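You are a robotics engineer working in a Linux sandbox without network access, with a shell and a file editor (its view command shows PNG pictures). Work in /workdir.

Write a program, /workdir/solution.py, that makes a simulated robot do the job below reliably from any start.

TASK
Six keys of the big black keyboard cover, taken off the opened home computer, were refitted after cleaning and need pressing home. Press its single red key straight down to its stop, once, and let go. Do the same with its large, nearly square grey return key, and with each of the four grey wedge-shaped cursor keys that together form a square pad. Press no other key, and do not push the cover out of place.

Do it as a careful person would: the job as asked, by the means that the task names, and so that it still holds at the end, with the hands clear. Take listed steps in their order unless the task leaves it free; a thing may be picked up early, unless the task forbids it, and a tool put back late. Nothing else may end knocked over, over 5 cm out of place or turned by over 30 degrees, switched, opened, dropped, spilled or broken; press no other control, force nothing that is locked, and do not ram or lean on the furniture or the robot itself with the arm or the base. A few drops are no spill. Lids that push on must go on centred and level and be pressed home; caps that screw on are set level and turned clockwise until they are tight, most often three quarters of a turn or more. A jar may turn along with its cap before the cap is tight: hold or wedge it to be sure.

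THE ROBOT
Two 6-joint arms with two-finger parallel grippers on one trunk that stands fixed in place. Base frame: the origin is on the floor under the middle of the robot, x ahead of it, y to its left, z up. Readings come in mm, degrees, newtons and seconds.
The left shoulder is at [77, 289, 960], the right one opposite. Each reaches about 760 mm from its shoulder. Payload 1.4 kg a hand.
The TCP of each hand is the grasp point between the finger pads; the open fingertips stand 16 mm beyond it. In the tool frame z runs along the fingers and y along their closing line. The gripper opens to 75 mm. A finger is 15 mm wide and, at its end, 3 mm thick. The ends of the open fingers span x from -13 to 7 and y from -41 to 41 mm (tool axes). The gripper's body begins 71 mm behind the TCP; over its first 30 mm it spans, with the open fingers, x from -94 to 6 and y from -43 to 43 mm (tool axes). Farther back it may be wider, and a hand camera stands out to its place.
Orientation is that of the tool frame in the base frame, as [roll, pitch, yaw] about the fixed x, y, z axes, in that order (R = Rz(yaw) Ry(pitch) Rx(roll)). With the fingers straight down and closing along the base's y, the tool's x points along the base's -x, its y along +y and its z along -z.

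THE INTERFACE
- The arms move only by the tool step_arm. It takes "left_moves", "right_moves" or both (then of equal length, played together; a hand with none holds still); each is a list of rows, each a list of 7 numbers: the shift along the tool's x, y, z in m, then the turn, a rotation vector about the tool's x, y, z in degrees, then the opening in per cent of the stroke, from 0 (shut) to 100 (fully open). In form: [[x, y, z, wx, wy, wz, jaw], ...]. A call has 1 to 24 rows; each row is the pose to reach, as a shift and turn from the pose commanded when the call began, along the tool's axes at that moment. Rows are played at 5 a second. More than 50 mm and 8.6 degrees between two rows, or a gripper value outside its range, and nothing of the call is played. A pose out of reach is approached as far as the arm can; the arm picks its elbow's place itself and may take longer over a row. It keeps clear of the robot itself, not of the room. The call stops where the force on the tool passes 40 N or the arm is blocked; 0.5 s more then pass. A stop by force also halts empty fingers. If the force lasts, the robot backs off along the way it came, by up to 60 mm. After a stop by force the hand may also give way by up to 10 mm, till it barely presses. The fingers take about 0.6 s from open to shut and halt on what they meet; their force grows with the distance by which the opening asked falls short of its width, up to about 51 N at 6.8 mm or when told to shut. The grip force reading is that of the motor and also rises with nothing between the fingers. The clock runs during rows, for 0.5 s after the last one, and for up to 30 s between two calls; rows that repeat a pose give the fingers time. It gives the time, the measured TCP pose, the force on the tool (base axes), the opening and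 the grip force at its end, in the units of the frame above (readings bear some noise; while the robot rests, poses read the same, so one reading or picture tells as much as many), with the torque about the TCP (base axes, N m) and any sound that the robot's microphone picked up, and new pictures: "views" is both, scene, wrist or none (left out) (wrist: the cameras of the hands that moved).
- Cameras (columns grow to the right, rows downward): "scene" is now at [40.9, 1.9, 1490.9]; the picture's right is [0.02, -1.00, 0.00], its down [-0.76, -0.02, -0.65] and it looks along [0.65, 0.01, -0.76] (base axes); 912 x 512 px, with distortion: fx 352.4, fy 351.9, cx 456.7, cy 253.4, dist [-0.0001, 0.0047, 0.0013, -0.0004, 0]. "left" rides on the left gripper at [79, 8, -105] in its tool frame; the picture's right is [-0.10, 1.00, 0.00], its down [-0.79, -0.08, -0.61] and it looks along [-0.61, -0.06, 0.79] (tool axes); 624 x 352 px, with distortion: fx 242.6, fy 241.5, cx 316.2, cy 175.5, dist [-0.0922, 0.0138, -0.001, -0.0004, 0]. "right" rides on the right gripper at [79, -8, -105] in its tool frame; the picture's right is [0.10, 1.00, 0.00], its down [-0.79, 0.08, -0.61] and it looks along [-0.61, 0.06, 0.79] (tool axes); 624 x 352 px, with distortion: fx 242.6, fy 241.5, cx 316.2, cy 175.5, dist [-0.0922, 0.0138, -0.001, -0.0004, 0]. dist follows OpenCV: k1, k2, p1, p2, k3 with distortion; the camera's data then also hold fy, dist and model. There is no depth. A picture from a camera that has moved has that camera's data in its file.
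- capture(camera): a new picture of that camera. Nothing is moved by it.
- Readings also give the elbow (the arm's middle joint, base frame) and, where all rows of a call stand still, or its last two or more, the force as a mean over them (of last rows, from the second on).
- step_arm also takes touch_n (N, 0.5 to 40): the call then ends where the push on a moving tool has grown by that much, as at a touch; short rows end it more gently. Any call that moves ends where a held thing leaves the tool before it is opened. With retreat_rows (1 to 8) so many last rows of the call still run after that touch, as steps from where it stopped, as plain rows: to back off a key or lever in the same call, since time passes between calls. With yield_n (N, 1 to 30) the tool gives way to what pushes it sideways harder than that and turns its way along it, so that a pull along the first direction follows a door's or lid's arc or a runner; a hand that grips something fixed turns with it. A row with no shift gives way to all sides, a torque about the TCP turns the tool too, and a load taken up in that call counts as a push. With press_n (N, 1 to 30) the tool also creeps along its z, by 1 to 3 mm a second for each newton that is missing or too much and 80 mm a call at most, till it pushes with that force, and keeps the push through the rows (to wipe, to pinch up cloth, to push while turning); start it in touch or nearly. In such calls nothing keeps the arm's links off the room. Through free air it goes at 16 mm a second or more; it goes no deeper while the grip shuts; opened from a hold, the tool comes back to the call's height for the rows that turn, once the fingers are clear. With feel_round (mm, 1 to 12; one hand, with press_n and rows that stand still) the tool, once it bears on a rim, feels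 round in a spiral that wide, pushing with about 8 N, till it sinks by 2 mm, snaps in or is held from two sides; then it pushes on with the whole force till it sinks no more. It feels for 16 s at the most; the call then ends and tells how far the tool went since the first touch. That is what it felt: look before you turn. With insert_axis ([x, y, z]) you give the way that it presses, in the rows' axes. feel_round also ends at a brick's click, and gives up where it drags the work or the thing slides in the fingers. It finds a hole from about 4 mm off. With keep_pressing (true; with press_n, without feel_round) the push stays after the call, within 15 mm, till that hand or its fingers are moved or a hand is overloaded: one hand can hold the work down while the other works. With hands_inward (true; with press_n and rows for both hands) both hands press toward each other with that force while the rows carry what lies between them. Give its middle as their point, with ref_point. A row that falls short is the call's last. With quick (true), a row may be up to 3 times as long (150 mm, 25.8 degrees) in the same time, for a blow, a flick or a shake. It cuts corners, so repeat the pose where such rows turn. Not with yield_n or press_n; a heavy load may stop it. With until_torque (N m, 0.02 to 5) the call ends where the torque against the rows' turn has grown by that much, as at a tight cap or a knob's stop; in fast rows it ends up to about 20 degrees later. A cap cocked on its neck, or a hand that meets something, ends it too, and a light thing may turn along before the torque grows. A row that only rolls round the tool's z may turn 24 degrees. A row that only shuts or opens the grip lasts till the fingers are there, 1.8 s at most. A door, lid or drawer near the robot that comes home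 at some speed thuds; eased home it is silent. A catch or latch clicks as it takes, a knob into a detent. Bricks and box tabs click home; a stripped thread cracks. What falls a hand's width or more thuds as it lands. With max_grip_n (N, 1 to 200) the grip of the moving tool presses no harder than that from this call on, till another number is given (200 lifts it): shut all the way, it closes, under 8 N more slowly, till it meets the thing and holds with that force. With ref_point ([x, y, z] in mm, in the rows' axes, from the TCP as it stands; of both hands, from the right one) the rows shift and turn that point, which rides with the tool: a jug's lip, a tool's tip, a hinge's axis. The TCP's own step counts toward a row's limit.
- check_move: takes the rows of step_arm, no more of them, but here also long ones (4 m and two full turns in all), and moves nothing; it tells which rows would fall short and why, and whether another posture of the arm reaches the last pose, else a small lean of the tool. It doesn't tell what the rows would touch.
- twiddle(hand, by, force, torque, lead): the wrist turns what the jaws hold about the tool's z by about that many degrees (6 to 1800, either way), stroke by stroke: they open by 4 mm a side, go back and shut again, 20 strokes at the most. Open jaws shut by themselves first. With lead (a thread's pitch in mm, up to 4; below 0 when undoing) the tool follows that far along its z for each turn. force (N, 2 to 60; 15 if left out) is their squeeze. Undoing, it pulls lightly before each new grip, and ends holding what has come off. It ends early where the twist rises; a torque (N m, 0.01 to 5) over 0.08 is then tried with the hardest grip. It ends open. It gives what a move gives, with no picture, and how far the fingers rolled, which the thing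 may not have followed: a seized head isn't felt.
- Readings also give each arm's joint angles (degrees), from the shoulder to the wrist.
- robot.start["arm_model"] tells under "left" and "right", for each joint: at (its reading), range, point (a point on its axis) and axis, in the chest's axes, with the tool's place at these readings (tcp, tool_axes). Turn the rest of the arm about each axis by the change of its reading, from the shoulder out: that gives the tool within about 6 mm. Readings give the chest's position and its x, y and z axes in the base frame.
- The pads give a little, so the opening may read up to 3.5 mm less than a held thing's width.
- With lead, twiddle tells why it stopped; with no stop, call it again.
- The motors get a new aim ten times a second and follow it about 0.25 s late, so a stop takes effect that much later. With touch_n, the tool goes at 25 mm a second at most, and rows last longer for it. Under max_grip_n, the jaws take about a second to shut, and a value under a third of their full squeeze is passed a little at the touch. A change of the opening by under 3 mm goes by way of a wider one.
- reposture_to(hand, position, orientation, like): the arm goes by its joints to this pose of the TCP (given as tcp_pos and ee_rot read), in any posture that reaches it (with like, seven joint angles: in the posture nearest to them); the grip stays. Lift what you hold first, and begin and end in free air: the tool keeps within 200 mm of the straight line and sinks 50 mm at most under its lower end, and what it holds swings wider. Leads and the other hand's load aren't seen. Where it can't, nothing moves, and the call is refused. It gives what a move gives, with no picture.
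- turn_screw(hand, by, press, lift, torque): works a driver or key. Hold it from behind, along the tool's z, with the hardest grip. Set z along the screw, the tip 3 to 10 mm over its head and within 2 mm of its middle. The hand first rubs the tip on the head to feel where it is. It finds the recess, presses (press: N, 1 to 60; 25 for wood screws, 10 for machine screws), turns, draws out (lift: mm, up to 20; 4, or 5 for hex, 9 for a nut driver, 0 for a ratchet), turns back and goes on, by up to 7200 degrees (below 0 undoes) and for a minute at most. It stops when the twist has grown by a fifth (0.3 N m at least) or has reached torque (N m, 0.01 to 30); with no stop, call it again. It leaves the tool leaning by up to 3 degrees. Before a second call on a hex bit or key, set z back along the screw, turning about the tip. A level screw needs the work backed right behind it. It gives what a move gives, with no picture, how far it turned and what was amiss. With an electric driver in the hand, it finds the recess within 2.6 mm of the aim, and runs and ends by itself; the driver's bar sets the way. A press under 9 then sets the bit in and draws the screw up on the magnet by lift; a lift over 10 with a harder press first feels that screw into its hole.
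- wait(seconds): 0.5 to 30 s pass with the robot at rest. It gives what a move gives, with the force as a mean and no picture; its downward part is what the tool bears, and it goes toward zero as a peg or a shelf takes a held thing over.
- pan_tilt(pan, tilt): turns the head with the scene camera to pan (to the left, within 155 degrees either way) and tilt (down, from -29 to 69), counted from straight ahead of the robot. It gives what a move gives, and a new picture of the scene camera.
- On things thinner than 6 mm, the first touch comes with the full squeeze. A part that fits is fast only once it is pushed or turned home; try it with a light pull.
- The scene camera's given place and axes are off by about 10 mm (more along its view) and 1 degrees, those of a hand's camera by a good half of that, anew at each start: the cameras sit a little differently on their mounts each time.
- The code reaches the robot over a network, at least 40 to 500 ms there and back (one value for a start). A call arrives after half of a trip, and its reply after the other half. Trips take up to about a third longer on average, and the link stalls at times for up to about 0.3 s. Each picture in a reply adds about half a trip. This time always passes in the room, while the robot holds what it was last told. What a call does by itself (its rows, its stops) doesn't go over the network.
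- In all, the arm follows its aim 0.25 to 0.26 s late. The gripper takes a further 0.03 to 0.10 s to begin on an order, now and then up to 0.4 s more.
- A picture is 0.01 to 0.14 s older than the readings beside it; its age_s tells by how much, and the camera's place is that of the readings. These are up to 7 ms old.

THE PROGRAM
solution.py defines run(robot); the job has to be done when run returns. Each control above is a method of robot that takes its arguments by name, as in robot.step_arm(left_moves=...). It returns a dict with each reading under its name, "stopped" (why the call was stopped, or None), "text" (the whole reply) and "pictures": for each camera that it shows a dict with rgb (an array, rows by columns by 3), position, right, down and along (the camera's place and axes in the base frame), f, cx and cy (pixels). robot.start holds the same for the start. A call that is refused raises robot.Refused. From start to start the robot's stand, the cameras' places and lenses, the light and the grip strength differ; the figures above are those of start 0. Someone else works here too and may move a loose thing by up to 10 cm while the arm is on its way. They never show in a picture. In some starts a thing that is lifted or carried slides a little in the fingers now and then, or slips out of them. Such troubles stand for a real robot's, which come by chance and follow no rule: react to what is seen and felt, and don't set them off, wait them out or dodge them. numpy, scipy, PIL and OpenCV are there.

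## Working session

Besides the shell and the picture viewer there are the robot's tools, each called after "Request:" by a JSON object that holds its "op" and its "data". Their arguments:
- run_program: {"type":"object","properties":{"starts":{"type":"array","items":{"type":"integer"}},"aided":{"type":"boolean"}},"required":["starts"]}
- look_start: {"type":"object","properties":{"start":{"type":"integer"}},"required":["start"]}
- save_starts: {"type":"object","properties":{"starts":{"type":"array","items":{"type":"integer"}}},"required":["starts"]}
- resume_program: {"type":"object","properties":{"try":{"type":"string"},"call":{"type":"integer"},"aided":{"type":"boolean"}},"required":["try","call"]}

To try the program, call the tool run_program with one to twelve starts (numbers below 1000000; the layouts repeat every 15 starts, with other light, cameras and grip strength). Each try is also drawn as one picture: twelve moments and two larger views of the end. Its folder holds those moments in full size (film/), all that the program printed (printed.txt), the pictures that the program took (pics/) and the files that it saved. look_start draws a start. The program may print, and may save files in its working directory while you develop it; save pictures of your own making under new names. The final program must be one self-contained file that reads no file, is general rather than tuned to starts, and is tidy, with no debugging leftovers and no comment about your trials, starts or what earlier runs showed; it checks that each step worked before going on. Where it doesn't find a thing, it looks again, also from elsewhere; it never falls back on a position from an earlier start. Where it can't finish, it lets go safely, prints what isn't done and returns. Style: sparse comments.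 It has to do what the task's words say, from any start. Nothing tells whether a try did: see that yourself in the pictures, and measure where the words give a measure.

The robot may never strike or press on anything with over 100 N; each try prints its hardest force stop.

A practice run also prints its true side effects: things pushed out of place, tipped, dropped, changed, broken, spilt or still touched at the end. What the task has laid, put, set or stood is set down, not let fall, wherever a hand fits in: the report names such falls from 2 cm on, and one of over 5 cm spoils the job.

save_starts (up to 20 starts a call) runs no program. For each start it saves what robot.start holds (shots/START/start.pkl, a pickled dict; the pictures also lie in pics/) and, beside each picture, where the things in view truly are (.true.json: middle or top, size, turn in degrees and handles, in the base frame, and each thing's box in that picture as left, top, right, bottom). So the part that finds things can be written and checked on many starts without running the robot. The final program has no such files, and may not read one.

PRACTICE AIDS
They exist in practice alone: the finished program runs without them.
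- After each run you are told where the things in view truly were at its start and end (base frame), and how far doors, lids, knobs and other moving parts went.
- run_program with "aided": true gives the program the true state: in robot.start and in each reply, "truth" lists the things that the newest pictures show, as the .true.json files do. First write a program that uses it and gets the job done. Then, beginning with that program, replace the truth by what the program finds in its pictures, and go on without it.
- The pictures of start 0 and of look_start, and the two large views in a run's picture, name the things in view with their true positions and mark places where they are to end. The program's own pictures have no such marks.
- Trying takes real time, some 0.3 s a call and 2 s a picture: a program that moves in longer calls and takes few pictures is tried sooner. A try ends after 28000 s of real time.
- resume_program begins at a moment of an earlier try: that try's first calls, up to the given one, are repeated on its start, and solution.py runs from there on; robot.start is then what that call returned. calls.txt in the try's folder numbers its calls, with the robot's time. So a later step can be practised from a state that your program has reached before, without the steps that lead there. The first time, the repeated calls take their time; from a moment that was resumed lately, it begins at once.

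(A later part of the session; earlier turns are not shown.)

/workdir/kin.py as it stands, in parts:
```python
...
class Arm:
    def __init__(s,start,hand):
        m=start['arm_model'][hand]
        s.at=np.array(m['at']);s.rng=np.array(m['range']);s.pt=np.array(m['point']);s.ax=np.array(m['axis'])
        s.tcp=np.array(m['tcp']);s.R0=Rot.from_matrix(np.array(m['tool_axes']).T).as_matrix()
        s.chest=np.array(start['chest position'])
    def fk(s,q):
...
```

```bash
cd /workdir; sed -n '48,130p' runs/004_start1/printed.txt | cut -c1-200; python3 -c "
import cv2,numpy as np,pickle
L=pickle.load(open('runs/004_start1/log.pkl','rb'))
ims=[list(r['pictures'].values())[0]['rgb'] for t,k,r in L if t=='view' and r['pictures']]
print(len(ims))
cv2.imwrite('v/b.png',np.vstack([np.hstack(ims[r*3:r*3+3]) for r in range(5)])[...,::-1])
"
```

```text
48 view 80.4 None [593.4, 44.3, 878.9] [-148.1, 19.2, -78.1] [-5.4, -4.6, 0.0] [-7.46, -5.83, -0.29] [35.6, 63.0, 0.0, 39.3, 41.0, 87.5, -59.9] 0.0
49 up 81.8 None [584.9, 35.6, 930.2] [-147.3, 19.4, -78.1] [-4.1, -3.0, -3.5] None [35.5, 57.8, 0.0, 37.9, 46.9, 87.6, -59.9] 0.0
50 view 84.0 None [595.5, 44.3, 880.4] [-147.4, 19.5, -77.9] [-0.7, -0.5, 0.8] [-1.85, -1.06, 1.3] [35.5, 62.8, 0.0, 39.8, 40.1, 87.5, -60.0] 0.0
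51 wait 85.1 None [595.5, 44.3, 880.3] [-147.4, 19.5, -77.9] [-1.7, -1.0, 1.5] [-0.99, -0.55, 1.13] [35.5, 62.8, 0.0, 39.8, 40.1, 87.5, -60.0] 0.0
52 wait 86.1 None [595.4, 44.3, 880.2] [-147.5, 19.5, -77.9] [-1.6, -0.9, 1.0] [-1.1, -0.63, 0.9] [35.5, 62.8, 0.0, 39.8, 40.1, 87.5, -60.0] 0.0
53 wait 87.2 None [595.4, 44.3, 880.1] [-147.5, 19.4, -77.9] [-0.2, -0.2, 1.5] [-0.99, -0.7, 1.35] [35.5, 62.8, 0.0, 39.8, 40.1, 87.5, -60.0] 0.0
54 wait 88.3 None [595.4, 44.3, 880.1] [-147.5, 19.4, -77.9] [-1.0, -1.2, 1.4] [-0.85, -0.89, 0.85] [35.5, 62.8, 0.0, 39.8, 40.1, 87.5, -60.0] 0.0
55 wait 89.3 None [595.4, 44.3, 880.0] [-147.5, 19.4, -77.9] [-0.7, 0.0, 1.7] [-1.26, -0.56, 0.85] [35.5, 62.8, 0.0, 39.8, 40.1, 87.5, -60.0] 0.0
56 wait 90.4 None [595.4, 44.3, 879.9] [-147.5, 19.4, -77.9] [-1.2, -0.5, 1.6] [-1.07, -0.81, 0.75] [35.5, 62.8, 0.0, 39.8, 40.1, 87.5, -60.0] 0.0
57 wait 91.4 None [595.4, 44.4, 879.5] [-147.5, 19.4, -77.9] [-1.5, -1.3, 1.0] [-1.12, -0.69, 0.91] [35.5, 62.8, 0.0, 39.8, 40.1, 87.5, -60.0] 0.0
58 wait 92.5 None [595.4, 44.4, 879.4] [-147.5, 19.4, -77.9] [-0.5, -1.1, 1.3] [-1.09, -0.52, 1.09] [35.5, 62.8, 0.0, 39.8, 40.1, 87.5, -60.0] 0.0
59 wait 93.5 None [595.4, 44.4, 879.4] [-147.5, 19.4, -77.9] [-1.3, -0.3, 1.1] [-1.01, -0.93, 1.22] [35.5, 62.8, 0.0, 39.8, 40.1, 87.5, -60.0] 0.0
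60 wait 94.6 None [595.3, 44.3, 879.3] [-147.5, 19.4, -77.9] [-0.5, -1.2, 0.9] [-1.17, -0.76, 0.91] [35.5, 62.8, 0.0, 39.8, 40.1, 87.5, -60.0] 0.0
61 wait 95.7 None [595.3, 44.3, 879.2] [-147.5, 19.4, -77.9] [-1.7, -1.2, 0.7] [-1.14, -0.71, 0.65] [35.5, 62.9, 0.0, 39.8, 40.1, 87.5, -60.0] 0.0
62 wait 96.7 None [595.3, 44.3, 879.1] [-147.5, 19.4, -77.9] [-1.4, -0.5, 0.1] [-1.11, -0.74, 0.78] [35.5, 62.9, 0.0, 39.8, 40.1, 87.5, -60.0] 0.0
63 step [ 0.3  0.3 -2. ] 97.7 None [595.6, 44.9, 879.2] [-147.4, 19.5, -77.9] [-1.1, -0.6, 0.1] None [35.5, 62.9, 0.0, 39.8, 39.9, 87.5, -60.0] 0.0
64 step [ 0.3  0.3 -2. ] 98.7 None [595.4, 45.2, 874.9] [-147.7, 19.4, -77.9] [-6.7, -4.7, -0.6] None [35.6, 63.4, 0.0, 39.7, 39.9, 87.5, -60.0] 0.0
65 step [ 0.3  0.3 -2. ] 99.7 None [596.4, 46.0, 875.0] [-147.3, 19.5, -77.8] [2.1, 0.9, 1.0] None [35.6, 63.4, 0.0, 39.8, 39.4, 87.5, -60.0] 0.0
66 step [ 0.3  0.3 -2. ] 100.8 None [596.4, 45.9, 874.6] [-147.4, 19.5, -77.8] [-3.6, -1.8, 0.4] None [35.6, 63.5, 0.0, 39.8, 39.4, 87.5, -60.0] 0.0
67 step [ 0.3  0.3 -2. ] 101.8 None [596.9, 46.4, 872.6] [-147.4, 19.5, -77.8] [-1.1, 0.1, 1.1] None [35.6, 63.7, 0.0, 39.8, 39.1, 87.5, -60.0] 0.0
68 step [ 0.3  0.3 -2. ] 102.8 None [596.3, 46.7, 868.4] [-147.7, 19.4, -77.9] [-6.5, -4.3, 0.3] None [35.6, 64.1, 0.0, 39.9, 39.0, 87.5, -60.0] 0.0
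69 step [ 0.3  0.3 -2. ] 103.9 None [597.4, 47.5, 867.8] [-147.3, 19.5, -77.8] [-9.5, -8.0, -0.2] None [35.7, 64.2, 0.0, 40.0, 38.4, 87.5, -60.0] 0.0
70 step [ 0.3  0.3 -2. ] 104.8 None [597.4, 47.9, 867.0] [-147.3, 19.5, -77.8] [-4.8, -3.4, -0.3] None [35.7, 64.3, 0.0, 40.0, 38.3, 87.5, -60.0] 0.0
71 wait 106.4 None [597.4, 47.9, 867.0] [-147.3, 19.5, -77.7] [-5.5, -2.9, 0.6] [-4.19, -3.38, 0.48] [35.7, 64.3, 0.0, 40.0, 38.3, 87.5, -60.0] 0.0
72 wait 108.0 None [597.4, 47.9, 866.9] [-147.3, 19.5, -77.7] [-4.1, -2.8, 0.1] [-4.33, -3.36, 0.89] [35.7, 64.3, 0.0, 40.0, 38.3, 87.5, -60.0] 0.0
73 wait 109.5 None [597.4, 48.0, 866.8] [-147.3, 19.5, -77.7] [-4.4, -3.2, 0.0] [-4.16, -3.08, 0.74] [35.7, 64.3, 0.0, 40.0, 38.3, 87.5, -60.0] 0.0
74 step [-0.3 -0.3  2. ] 110.5 None [597.4, 48.0, 866.9] [-147.3, 19.5, -77.7] [-4.3, -3.7, 0.2] None [35.7, 64.3, 0.0, 40.0, 38.3, 87.5, -60.0] 0.0
75 step [-0.3 -0.3  2. ] 111.4 None [597.6, 47.7, 867.0] [-147.3, 19.5, -77.8] [-3.5, -3.2, -0.7] None [35.6, 64.3, 0.0, 40.0, 38.3, 87.5, -60.0] 0.0
76 step [-0.3 -0.3  2. ] 112.4 None [597.2, 47.0, 866.9] [-147.5, 19.4, -77.9] [-7.1, -5.7, -1.8] None [35.6, 64.3, 0.0, 39.9, 38.6, 87.5, -60.0] 0.0
77 step [-0.3 -0.3  2. ] 113.4 None [597.3, 47.0, 867.2] [-147.5, 19.4, -77.9] [-1.4, -1.3, -0.8] None [35.6, 64.3, 0.0, 39.9, 38.6, 87.5, -60.0] 0.0
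78 step [-0.3 -0.3  2. ] 114.3 None [596.2, 45.9, 866.5] [-147.9, 19.3, -78.0] [-5.6, -4.3, -1.3] None [35.6, 64.3, 0.0, 39.8, 39.1, 87.5, -60.0] 0.0
79 step [-0.3 -0.3  2. ] 115.3 None [597.4, 47.1, 874.4] [-147.5, 19.4, -77.9] [-6.9, -4.5, -0.5] None [35.6, 64.3, 0.0, 38.3, 40.2, 87.5, -60.0] 0.0
80 step [-0.3 -0.3  2. ] 116.3 None [597.1, 47.3, 874.9] [-147.5, 19.4, -77.8] [-1.1, -0.5, 0.7] None [35.6, 64.2, 0.0, 38.2, 40.4, 87.5, -60.0] 0.0
81 step [-0.3 -0.3  2. ] 117.2 None [596.2, 45.6, 874.7] [-147.9, 19.3, -78.0] [-5.7, -3.9, -1.7] None [35.6, 64.2, 0.0, 38.0, 41.0, 87.5, -60.0] 0.0
82 wait 118.8 None [596.2, 45.7, 874.7] [-147.9, 19.3, -78.0] [-5.8, -3.7, -1.1] [-6.09, -4.46, -1.07] [35.6, 64.2, 0.0, 38.0, 41.0, 87.5, -60.0] 0.0
83 wait 120.4 None [596.3, 45.7, 874.8] [-147.9, 19.3, -78.0] [-6.2, -4.1, -1.5] [-5.71, -4.29, -1.0] [35.6, 64.2, 0.0, 37.9, 41.0, 87.5, -60.0] 0.0
84 wait 121.9 None [596.3, 45.7, 874.9] [-147.8, 19.3, -78.0] [-5.9, -3.9, -1.3] [-5.81, -4.01, -1.05] [35.6, 64.2, 0.0, 37.9, 41.0, 87.5, -60.0] 0.0
85 step [ 1.4 -1.4 -0. ] 122.9 None [597.3, 45.2, 877.5] [-147.7, 19.4, -78.0] [-6.6, -4.6, -1.0] None [35.5, 64.2, 0.0, 37.5, 41.2, 87.5, -60.0] 0.0
86 step [ 1.4 -1.4 -0. ] 123.8 None [597.8, 44.5, 877.5] [-147.7, 19.4, -78.1] [-3.1, -2.4, 0.2] None [35.4, 64.2, 0.0, 37.5, 41.2, 87.5, -60.0] 0.0
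87 step [ 1.4 -1.4 -0. ] 124.8 None [598.7, 43.1, 877.6] [-147.7, 19.4, -78.1] [-2.1, -1.2, 0.3] None [35.3, 64.2, 0.0, 37.5, 41.2, 87.4, -60.1] 0.0
88 step [ 1.4 -1.4 -0. ] 125.8 None [599.0, 42.2, 877.7] [-147.7, 19.4, -78.2] [-7.1, -3.6, -0.6] None [35.2, 64.2, 0.0, 37.5, 41.3, 87.4, -60.1] 0.0
89 step [ 1.4 -1.4 -0. ] 126.8 None [601.1, 40.9, 878.7] [-147.6, 19.4, -78.2] [-3.8, -2.3, -0.6] None [34.9, 64.5, 0.0, 36.9, 41.5, 87.3, -60.3] 0.0
90 step [ 1.4 -1.4 -0. ] 127.7 None [603.3, 39.7, 879.1] [-147.5, 19.4, -78.1] [-6.8, -4.4, -0.8] None [34.7, 64.7, 0.0, 36.3, 41.8, 87.2, -60.5] 0.0
91 step [ 1.4 -1.4 -0. ] 128.7 None [604.3, 37.7, 879.3] [-147.5, 19.4, -78.2] [-6.8, -4.5, -0.7] None [34.5, 64.8, 0.0, 36.1, 41.9, 87.0, -60.7] 0.0
92 step [ 1.4 -1.4 -0. ] 129.7 None [606.9, 36.5, 880.0] [-147.3, 19.4, -78.1] [-6.9, -4.5, -0.9] None [34.2, 65.2, 0.0, 35.3, 42.2, 86.9, -60.9] 0.0
93 wait 131.2 None [607.0, 36.4, 880.0] [-147.3, 19.5, -78.1] [-7.6, -4.7, -0.6] [-7.57, -4.86, -0.58] [34.2, 65.2, 0.0, 35.3, 42.2, 86.9, -60.9] 0.0
94 wait 132.8 None [607.1, 36.4, 880.0] [-147.3, 19.5, -78.1] [-6.9, -5.1, -1.1] [-7.43, -4.48, -0.62] [34.2, 65.2, 0.0, 35.3, 42.2, 86.9, -60.9] 0.0
95 wait 134.4 None [607.1, 36.4, 880.0] [-147.3, 19.5, -78.1] [-7.1, -3.8, -0.9] [-6.97, -4.24, -0.44] [34.2, 65.2, 0.0, 35.2, 42.2, 86.9, -60.9] 0.0
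96 step [-1.4  1.4  0. ] 135.4 None [606.3, 37.2, 880.3] [-147.3, 19.4, -78.0] [-3.1, -2.7, 0.6] None [34.3, 65.2, 0.0, 35.1, 42.4, 86.9, -60.9] 0.0
97 step [-1.4  1.4  0. ] 136.3 None [605.6, 38.0, 880.2] [-147.4, 19.4, -78.0] [1.3, 0.9, 1.3] None [34.4, 65.3, 0.0, 35.1, 42.4, 86.9, -60.8] 0.0
98 step [-1.4  1.4  0. ] 137.3 None [604.1, 38.1, 877.4] [-147.7, 19.3, -78.0] [3.1, 1.1, 1.0] None [34.5, 65.3, 0.0, 35.4, 42.3, 87.0, -60.8] 0.0
99 step [-1.4  1.4  0. ] 138.3 None [603.4, 38.3, 875.1] [-147.9, 19.2, -78.1] [2.3, 1.3, 0.7] None [34.6, 65.3, 0.0, 35.8, 42.2, 87.0, -60.8] 0.0
100 step [-1.4  1.4  0. ] 139.2 None [599.6, 41.2, 869.8] [-148.4, 19.0, -77.9] [2.3, 0.8, -0.7] None [34.9, 65.3, 0.0, 36.8, 41.7, 87.0, -60.7] 0.0
101 step [-1.4  1.4  0. ] 140.2 None [597.8, 42.1, 867.0] [-148.7, 18.9, -77.9] [6.8, 4.0, -0.2] None [35.1, 65.3, 0.0, 37.3, 41.4, 87.1, -60.6] 0.0
102 step [-1.4  1.4  0. ] 141.2 None [596.0, 43.2, 864.5] [-149.0, 18.9, -78.0] [6.9, 4.4, -0.2] None [35.4, 65.3, 0.0, 37.7, 41.3, 87.1, -60.4] 0.0
103 step [-1.4  1.4  0. ] 142.2 None [593.9, 44.3, 863.5] [-149.1, 18.8, -78.1] [4.7, 2.1, -0.6] None [35.5, 65.1, 0.0, 38.3, 41.0, 87.3, -60.3] 0.0
104 wait 143.7 None [593.9, 44.4, 863.6] [-149.1, 18.8, -78.1] [4.1, 3.5, -0.3] [4.56, 2.57, -0.43] [35.6, 65.1, 0.0, 38.3, 41.0, 87.3, -60.3] 0.0
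105 wait 145.3 None [593.8, 44.4, 863.7] [-149.1, 18.8, -78.0] [4.5, 1.8, 0.1] [4.48, 2.59, -0.47] [35.6, 65.1, 0.0, 38.3, 41.0, 87.3, -60.3] 0.0
106 wait 146.8 None [593.8, 44.5, 863.8] [-149.1, 18.8, -78.0] [4.1, 2.3, -0.7] [4.48, 2.44, -0.49] [35.6, 65.0, 0.0, 38.3, 41.0, 87.3, -60.3] 0.0
107 step [1.4 1.4 0.4] 147.8 None [596.8, 47.0, 874.4] [-148.0, 19.3, -77.7] [-2.8, -2.6, -1.1] None [35.6, 65.0, 0.0, 36.6, 41.7, 87.3, -60.2] 0.0
108 step [1.4 1.4 0.4] 148.8 None [599.2, 49.2, 882.4] [-147.1, 19.6, -77.4] [-6.6, -5.5, 0.0] None [35.6, 65.2, 0.0, 34.9, 42.3, 87.3, -60.2] 0.0
109 step [1.4 1.4 0.4] 149.8 None [601.2, 51.1, 880.6] [-147.4, 19.6, -77.5] [-6.8, -5.6, -0.9] None [35.7, 67.3, 0.0, 31.0, 44.3, 87.3, -60.2] 0.0
110 step [1.4 1.4 0.4] 150.7 None [601.9, 51.8, 881.3] [-147.3, 19.6, -77.4] [-7.3, -4.5, -0.2] None [35.7, 68.0, 0.0, 29.6, 45.0, 87.3, -60.1] 0.0
111 step [1.4 1.4 0.4] 151.7 None [603.4, 53.1, 882.3] [-147.2, 19.6, -77.4] [-5.2, -4.7, 0.4] None [35.7, 69.8, 0.0, 25.7, 47.0, 87.3, -60.1] 0.0
112 step [1.4 1.4 0.4] 152.7 None [605.0, 54.2, 881.3] [-147.4, 19.6, -77.5] [-2.1, -2.5, 0.6] None [35.7, 73.1, 0.0, 19.2, 50.3, 87.3, -60.1] 0.0
113 step [1.4 1.4 0.4] 153.6 None [605.0, 54.3, 881.3] [-147.4, 19.6, -77.5] [-1.2, -2.4, 1.4] None [35.7, 73.1, 0.0, 19.2, 50.3, 87.3, -60.1] 0.0
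114 step [1.4 1.4 0.4] 154.4 None [605.0, 54.3, 881.3] [-147.4, 19.6, -77.5] [-2.7, -1.4, 0.4] None [35.7, 73.1, 0.0, 19.2, 50.3, 87.3, -60.1] 0.0
115 wait 156.0 None [604.9, 54.4, 881.3] [-147.4, 19.6, -77.5] [-1.8, -1.5, -0.6] [-1.84, -1.81, 0.51] [35.7, 73.1, 0.0, 19.2, 50.3, 87.3, -60.1] 0.0
116 wait 157.5 None [604.9, 54.4, 881.3] [-147.4, 19.6, -77.5] [-1.8, -1.1, 0.0] [-1.79, -1.53, 0.53] [35.7, 73.1, 0.0, 19.2, 50.3, 87.3, -60.1] 0.0
117 wait 159.1 None [604.9, 54.4, 881.2] [-147.4, 19.6, -77.5] [-1.9, -1.4, 1.0] [-1.69, -1.68, 0.7] [35.7, 73.1, 0.0, 19.2, 50.3, 87.3, -60.1] 0.0
118 step [-1.4 -1.4 -0.4] 160.0 None [601.5, 52.3, 867.8] [-148.8, 19.0, -77.9] [3.7, 2.7, -1.5] None [35.7, 72.5, 0.0, 22.7, 48.9, 87.3, -60.1] 0.0
119 step [-1.4 -1.4 -0.4] 161.0 None [598.7, 50.4, 864.5] [-149.3, 18.8, -78.1] [7.4, 4.9, 0.1] None [35.7, 70.4, 0.0, 27.4, 46.7, 87.3, -60.1] 0.0
120 step [-1.4 -1.4 -0.4] 162.0 None [597.5, 48.8, 863.9] [-149.3, 18.8, -78.1] [6.6, 4.4, -0.1] None [35.7, 68.8, 0.0, 30.7, 45.0, 87.3, -60.1] 0.0
121 step [-1.4 -1.4 -0.4] 162.9 None [596.0, 47.6, 863.5] [-149.2, 18.8, -78.1] [7.4, 5.0, -0.3] None [35.7, 67.2, 0.0, 34.0, 43.3, 87.3, -60.1] 0.0
122 step [-1.4 -1.4 -0.4] 163.9 None [595.3, 45.9, 863.9] [-149.2, 18.8, -78.1] [12.5, 9.6, 0.8] None [35.6, 66.1, 0.0, 36.1, 42.2, 87.3, -60.2] 0.0
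123 step [-1.4 -1.4 -0.4] 164.9 None [593.7, 45.3, 862.7] [-149.2, 18.8, -78.2] [6.8, 6.3, -0.2] None [35.6, 65.4, 0.0, 37.7, 41.4, 87.3, -60.1] 0.0
124 step [-1.4 -1.4 -0.4] 165.9 None [592.6, 44.2, 863.2] [-149.2, 18.8, -78.2] [8.0, 4.6, -0.6] None [35.6, 64.7, 0.0, 39.1, 40.7, 87.3, -60.1] 0.0
125 step [-1.4 -1.4 -0.4] 166.8 None [590.1, 42.3, 863.2] [-149.2, 18.8, -78.2] [7.1, 4.6, 0.0] None [35.6, 63.2, 0.0, 41.9, 39.4, 87.3, -60.1] 0.0
126 wait 168.4 None [590.1, 42.3, 863.2] [-149.2, 18.8, -78.2] [7.6, 5.0, 0.2] [7.06, 4.94, 0.05] [35.6, 63.2, 0.0, 41.9, 39.4, 87.3, -60.1] 0.0
127 wait 169.9 None [590.1, 42.2, 863.3] [-149.2, 18.8, -78.2] [7.2, 5.3, 0.0] [6.96, 5.05, -0.13] [35.6, 63.2, 0.0, 41.9, 39.4, 87.3, -60.1] 0.0
128 wait 171.5 None [590.1, 42.2, 863.3] [-149.2, 18.8, -78.2] [6.4, 4.6, -0.1] [7.07, 5.01, 0.01] [35.6, 63.2, 0.0, 41.9, 39.4, 87.3, -60.1] 0.0
15
```

View /workdir/v/b.png

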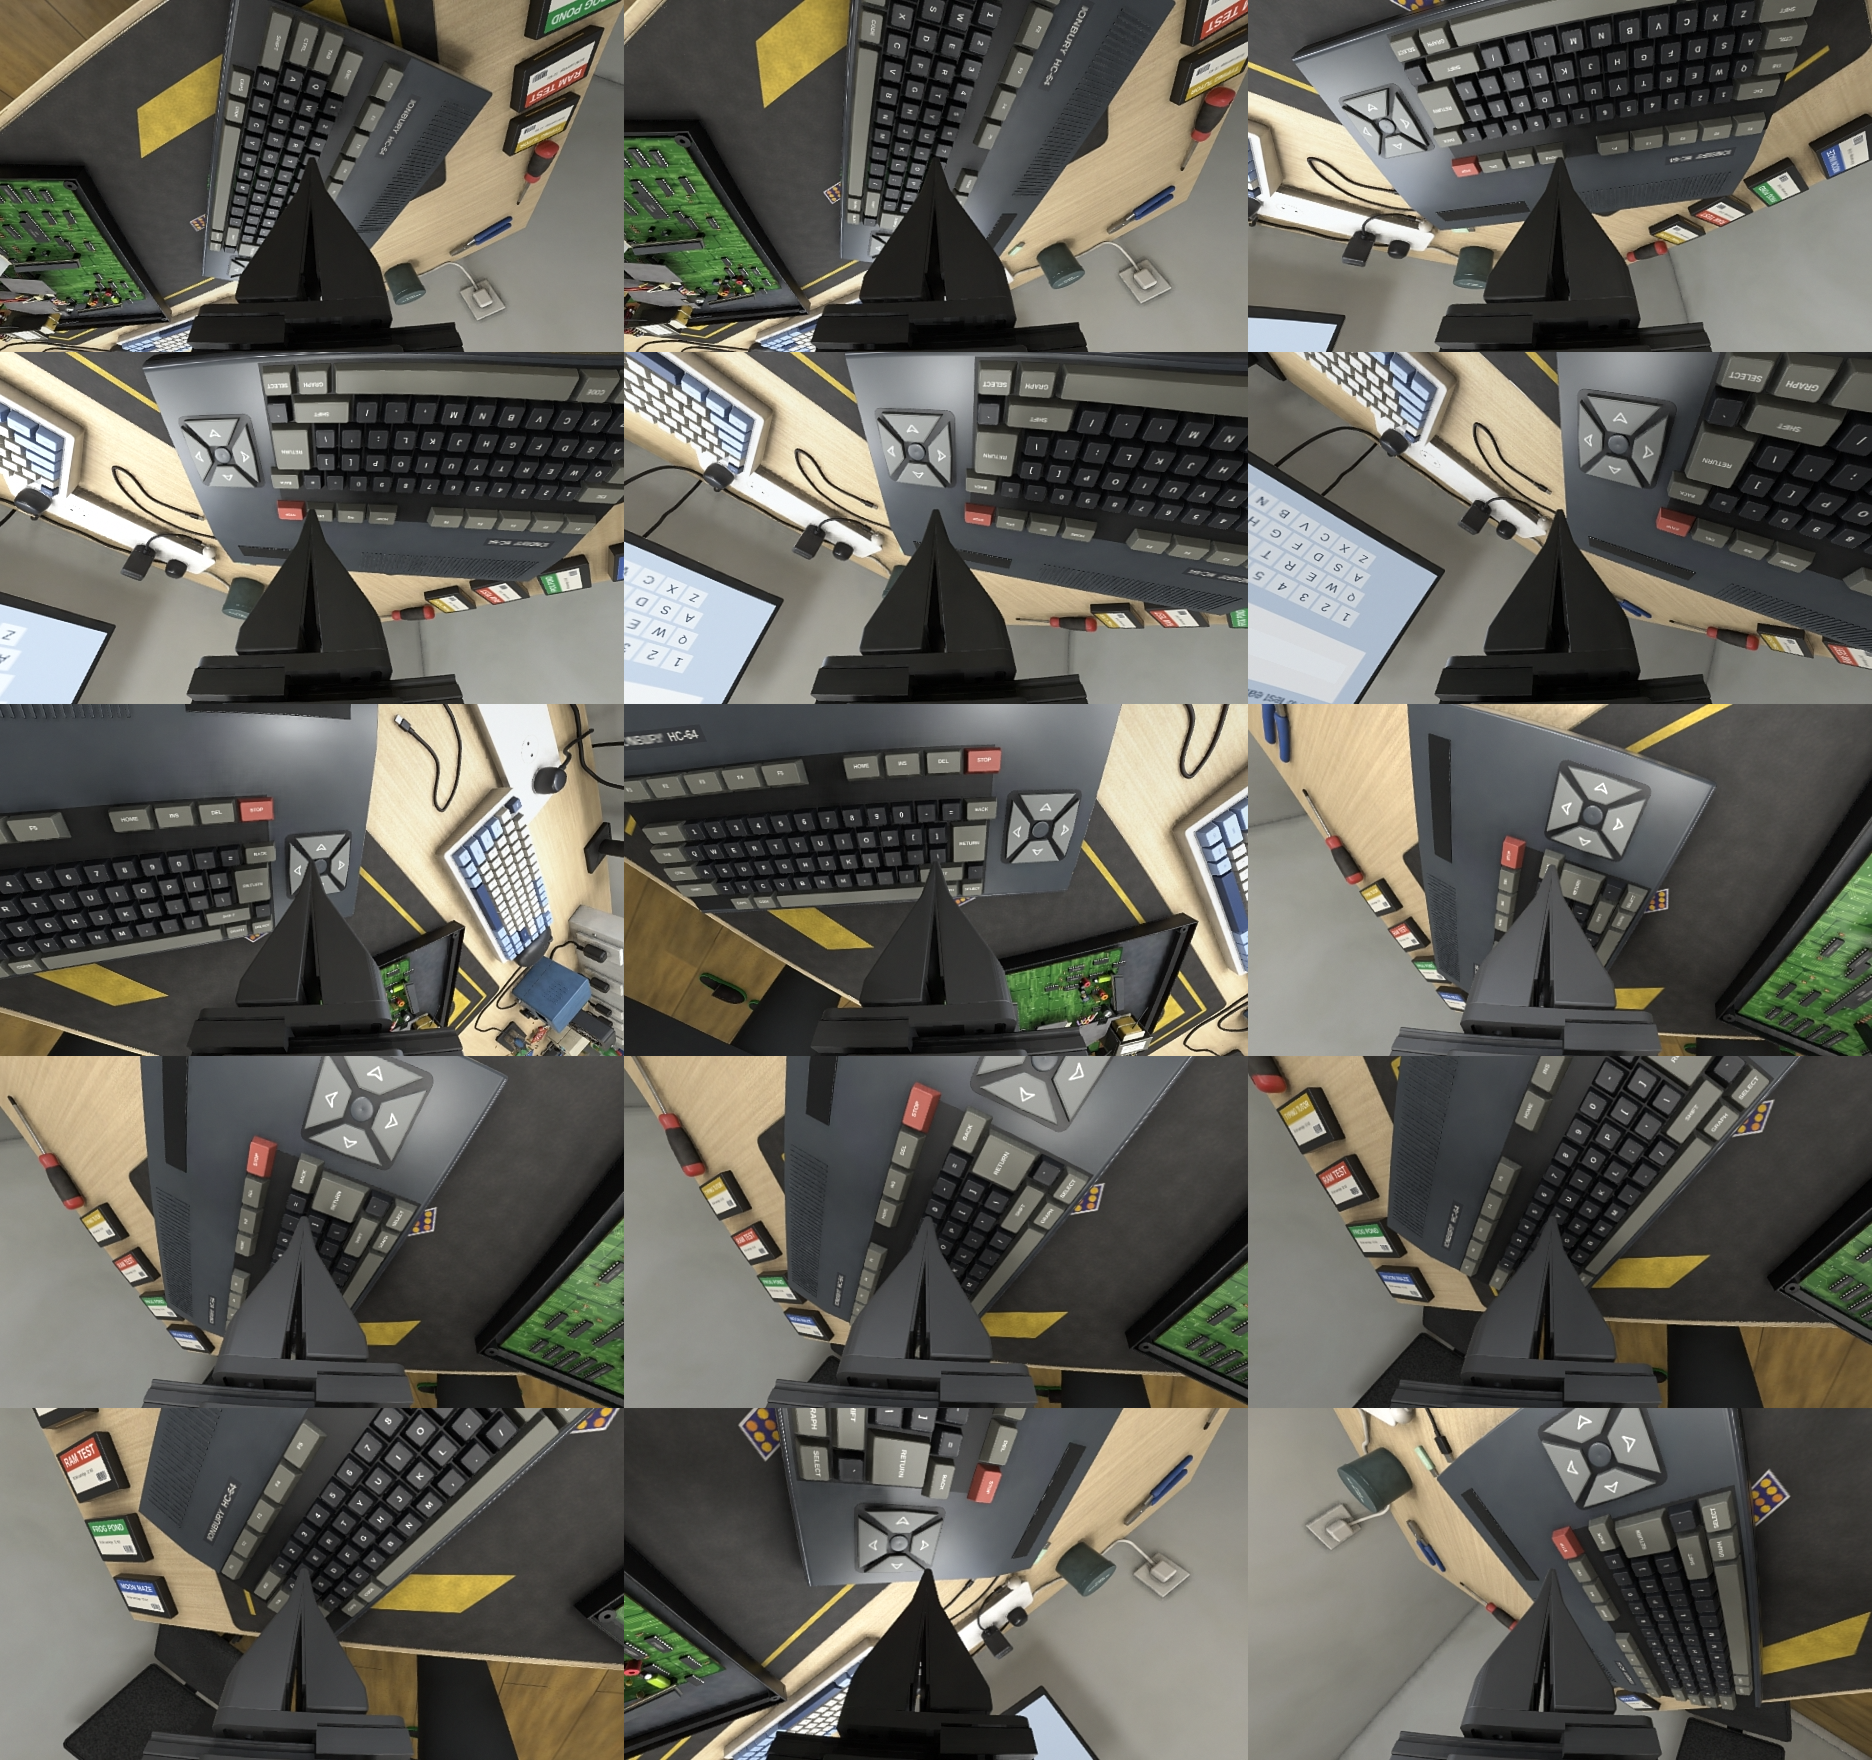

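```bash
cd /workdir; cat > t2.py <<'E'
import json,glob,pickle,numpy as np
from collections import defaultdict
np.set_printoptions(precision=2,suppress=True,linewidth=200)
off={0:(0,0,0),1:(-50,100,0),2:(-50,50,0)}
T=defaultdict(set)
for i in range(20):
  for f in glob.glob(f'shots/{i}/pics/*.true.json'):
    for t in json.load(open(f))['things']:
        if t['name'].endswith(' key'): T[t['name'][9:-4]].add((i,)+tuple(np.array(t['centre'])-off[i%3]))
for f,i in (('runs/004_start1/log.pkl',1),('runs/002_start0/log.pkl',0)):
    for e in pickle.load(open(f,'rb')):
        for t in e[-1].get('truth',[]):
            if t['name'].endswith(' key'): T[t['name'][9:-4]].add((i,)+tuple(np.array(t['centre'])-off[i%3]))
C={k:np.mean([x[1:] for x in v],0) for k,v in T.items()}
P=np.array([c for k,c in C.items() if 'cursor' not in k])
m=P.mean(0);w=np.linalg.svd(P-m)[2][2];w*=np.sign(w[2]);print(w,np.degrees(np.arccos(w[2])))
u=np.cross(w,[0,0,1]);u/=np.linalg.norm(u);u*=np.sign(u[0]);v=np.cross(w,u);print(u,v)
O=np.mean([c for k,c in C.items() if 'cursor' in k],0);print(O)
R=np.c_[u,v,w]
K={k:(c-O)@R for k,c in C.items()}
for k in sorted(K,key=lambda k:(-round(K[k][1]/6),K[k][0])): print(k,K[k],len(T[k]))
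pickle.dump((O,R,K),open('kb.pkl','wb'))
E
python3 t2.py
```

```text
[-0.13 -0.14  0.98] 11.089085897997267
[ 0.71 -0.7  -0.  ] [0.69 0.7  0.19]
[669.59 -90.47 789.  ]
function one [-319.84   56.8     2.11] 4
function two [-290.15   56.52    2.17] 3
ins [-111.24   56.91    2.09] 1
del [-82.95  56.64   2.15] 2
second stop [-54.67  56.37   2.2 ] 20
back [-54.3   21.02   1.99] 2
cursor up [ 0.17 22.2  -0.28] 20
esc [-315.94   20.72    2.05] 7
one [-287.66   20.45    2.11] 1
two [-268.56   20.97    2.  ] 1
three [-249.48   20.09    2.18] 1
four [-230.38   20.6     2.08] 1
five [-212.     20.43    2.11] 1
six [-192.2    20.24    2.15] 1
seven [-173.1    20.76    2.05] 1
eight [-154.72   20.58    2.08] 1
nine [-134.92   20.4     2.12] 1
zero [-116.53   20.22    2.15] 1
minus [-97.44  20.73   2.05] 2
equals [-77.64  20.55   2.09] 2
tab [-325.32    1.3     1.78] 15
letter q [-299.15    1.75    1.7 ] 11
letter w [-280.77    1.58    1.73] 1
letter e [-260.97    1.39    1.77] 1
letter r [-242.58    1.21    1.8 ] 1
letter t [-223.49    1.73    1.7 ] 1
letter y [-203.69    1.54    1.74] 1
letter u [-185.31    1.37    1.77] 1
letter i [-166.21    1.88    1.67] 1
letter o [-147.12    1.      1.84] 1
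letter p [-128.03    1.52    1.74] 1
open-bracket [-108.58    1.68    1.71] 2
close-bracket [-89.84   1.16   1.81] 2
cursor left [-21.96   0.13  -0.03] 20
cursor right [21.8  -0.22  0.04] 20
return [-63.06  -7.62   2.51] 20
ctrl [-325.5   -17.31    2.37] 17
letter a [-299.2   -17.93    2.5 ] 15
letter s [-280.24  -17.74    2.46] 15
letter d [-261.15  -17.23    2.36] 3
letter f [-242.76  -17.4     2.39] 1
letter g [-222.96  -17.59    2.43] 1
letter h [-204.58  -17.76    2.46] 1
letter j [-185.48  -17.25    2.36] 1
letter k [-165.68  -17.44    2.4 ] 1
letter l [-147.3   -17.61    2.43] 1
semicolon [-128.2   -17.1     2.33] 1
apostrophe [-108.76  -17.63    2.44] 2
backslash [-90.02 -17.46   2.4 ] 2
cursor down [ -0.01 -22.12   0.26] 20
second shift [-320.73  -36.87    2.13] 15
letter z [-289.71  -37.07    2.17] 15
letter x [-270.52  -36.65    2.09] 15
letter c [-252.14  -36.82    2.12] 6
letter v [-232.34  -37.01    2.16] 2
letter b [-213.24  -36.49    2.06] 2
letter n [-194.86  -36.67    2.09] 2
letter m [-175.06  -36.86    2.13] 2
comma [-156.68  -37.03    2.16] 1
stop [-137.58  -36.52    2.06] 2
slash [-117.78  -36.7     2.1 ] 1
shift [-87.37 -36.3    2.02] 2
tilde [-56.26 -36.59   2.08] 2
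caps [-282.73  -56.04    1.81] 16
code [-258.79  -56.16    1.84] 14
space [-171.    -55.71    1.75] 7
graph [-82.6  -55.85   1.77] 3
select [-58.56 -56.08   1.82] 4
```

```bash
cd /workdir; cat > t3.py <<'E'
import pickle,numpy as np,cv2
from scipy.spatial.transform import Rotation as Rot
np.set_printoptions(precision=2,suppress=True,linewidth=200)
O,R,K=pickle.load(open('kb.pkl','rb'));O=O+[-50,100,0]
L=pickle.load(open('runs/004_start1/log.pkl','rb'))
pics=[list(r['pictures'].values())[0] for t,k,r in L if t=='view' and r['pictures']]
out=[]
for i in (3,7,8,9,10,13):
    p=pics[i]
    im=cv2.resize(p['rgb'],None,fx=3,fy=3,interpolation=cv2.INTER_CUBIC)
    cv2.imwrite(f'v/big{i}.png',im[...,::-1])
E
python3 t3.py
```

```text
(no output)
```

View /workdir/v/big9.png

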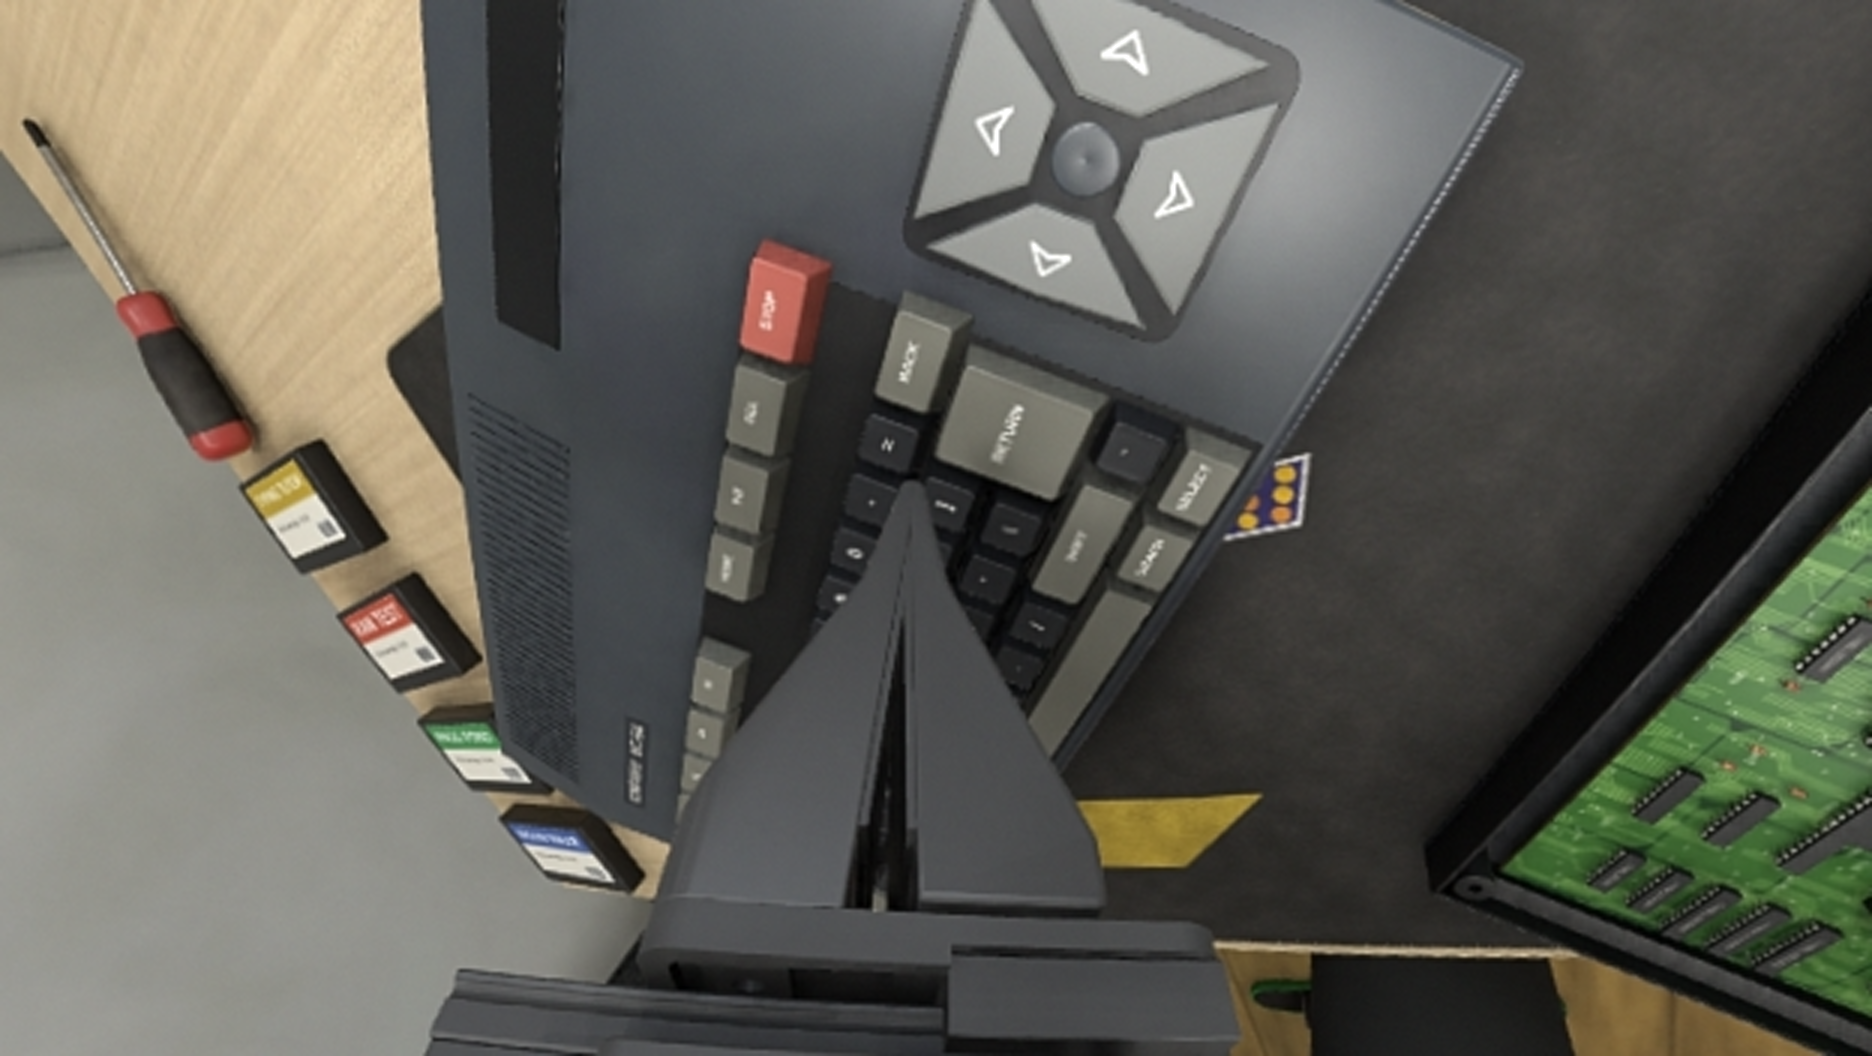

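View /workdir/v/big7.png

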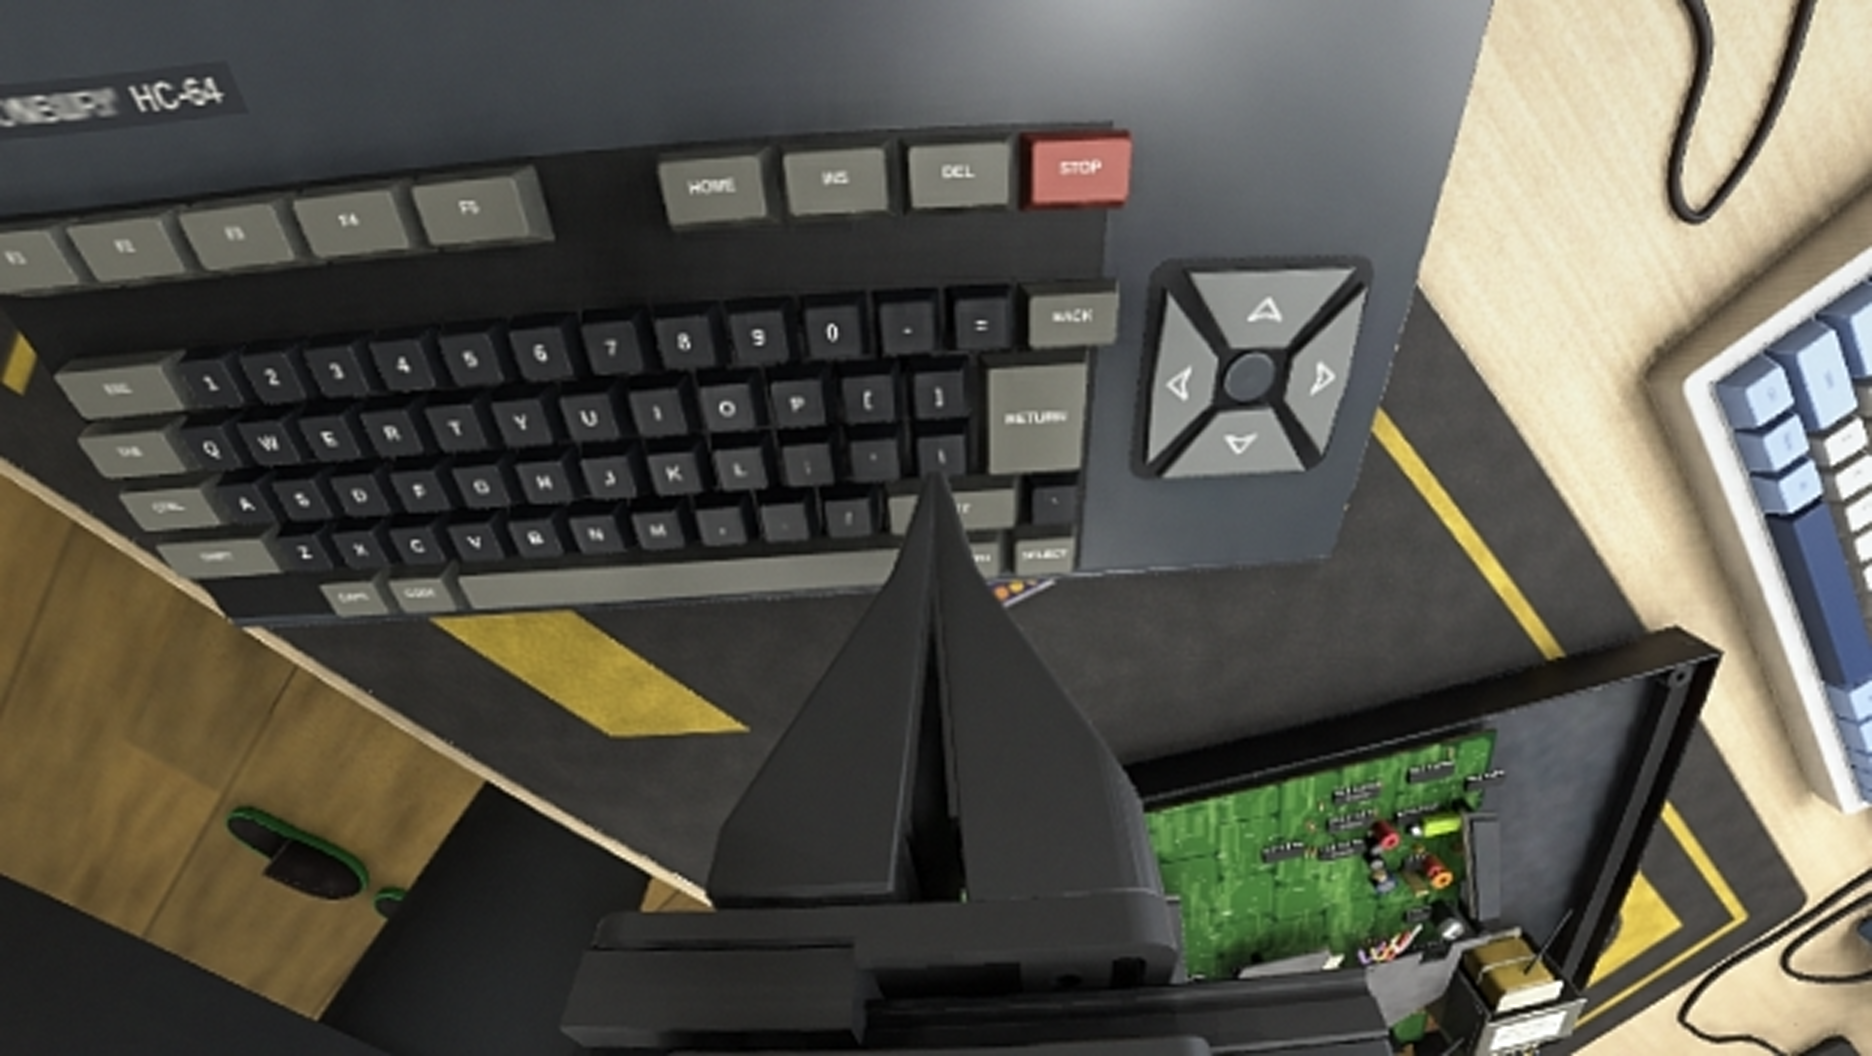

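```bash
cd /workdir; cat > t4.py <<'E'
import pickle,numpy as np,cv2
from scipy.spatial.transform import Rotation as Rot
from scipy.optimize import least_squares
np.set_printoptions(precision=2,suppress=True,linewidth=200)
O,R,K=pickle.load(open('kb.pkl','rb'));O=O+[-50,100,0]
L=pickle.load(open('runs/004_start1/log.pkl','rb'))
pics=[list(r['pictures'].values())[0] for t,k,r in L if t=='view' and r['pictures']]
man={7:{'second stop':(1080,168),'del':(958,172),'ins':(835,178),'back':(1072,316),'return':(1035,417),'select':(1045,553),'one':(210,382),'five':(470,358),'zero':(832,333),'letter z':(305,552),'letter m':(657,530),'esc':(117,389),'caps':(353,596),'function two':(125,246),'letter g':(481,487),'close-bracket':(940,397)},
9:{'second stop':(768,310),'del':(750,412),'ins':(737,496),'back':(910,362),'return':(1008,433),'select':(1195,486),'graph':(1148,556),'shift':(1075,550),'equals':(887,445),'zero':(854,552),'slash':(1037,627),'backslash':(1008,530)}}
for i,m in man.items():
    p=pics[i];Km=np.array([[p['f'],0,p['cx']],[0,p['fy'],p['cy']],[0,0,1]])
    X=np.array([[*K[k][:2],0] for k in m]);x=(np.array(list(m.values()),float)+.5)/3-.5
    ok,r,t=cv2.solvePnP(X,x,Km,p['dist'],flags=cv2.SOLVEPNP_SQPNP);r,t=cv2.solvePnPRefineLM(X,x,Km,p['dist'],r,t)
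    print(np.abs(cv2.projectPoints(X,r,t,Km,p['dist'])[0][:,0]-x).max())
    Rc=cv2.Rodrigues(r)[0];C=-Rc.T@t[:,0]
    print(C,(p['position']-O)@R, Rot.from_matrix(Rc@R.T@np.array([p['right'],p['down'],p['along']]).T).as_rotvec(degrees=True))
    u0,u1,s=(-350,70,4.5) if i==7 else (-150,70,8)
    u,v=np.meshgrid(np.arange(u0,u1,1/s),np.arange(80,-80,-1/s))
    q=cv2.projectPoints(np.stack([u,v,0*u],-1).reshape(-1,3),r,t,Km,p['dist'])[0].reshape(*u.shape,2).astype('f4')
    im=cv2.remap(p['rgb'],q[...,0],q[...,1],cv2.INTER_CUBIC)
    for a in range(u0,u1,10):
        cv2.putText(im,str(a),(int((a-u0)*s),12),0,.35,(255,255,0),1)
        for b in range(-80,81,10): cv2.circle(im,(int((a-u0)*s),int((80-b)*s)),1,(0,255,255),-1)
    for b in range(-80,81,10):cv2.putText(im,str(b),(0,int((80-b)*s)),0,.4,(255,255,0),1)
    cv2.imwrite(f'v/rect{i}.png',im[...,::-1])
E
python3 t4.py
```

```text
1.0553451716140216
[-95.89  80.95 182.85] [-94.81  87.94 188.81] [-2.51 -1.34  0.91]
1.159944007000007
[ 17.21   3.78 162.74] [ 10.88   1.72 182.17] [ 1.1  -3.78  2.38]
```

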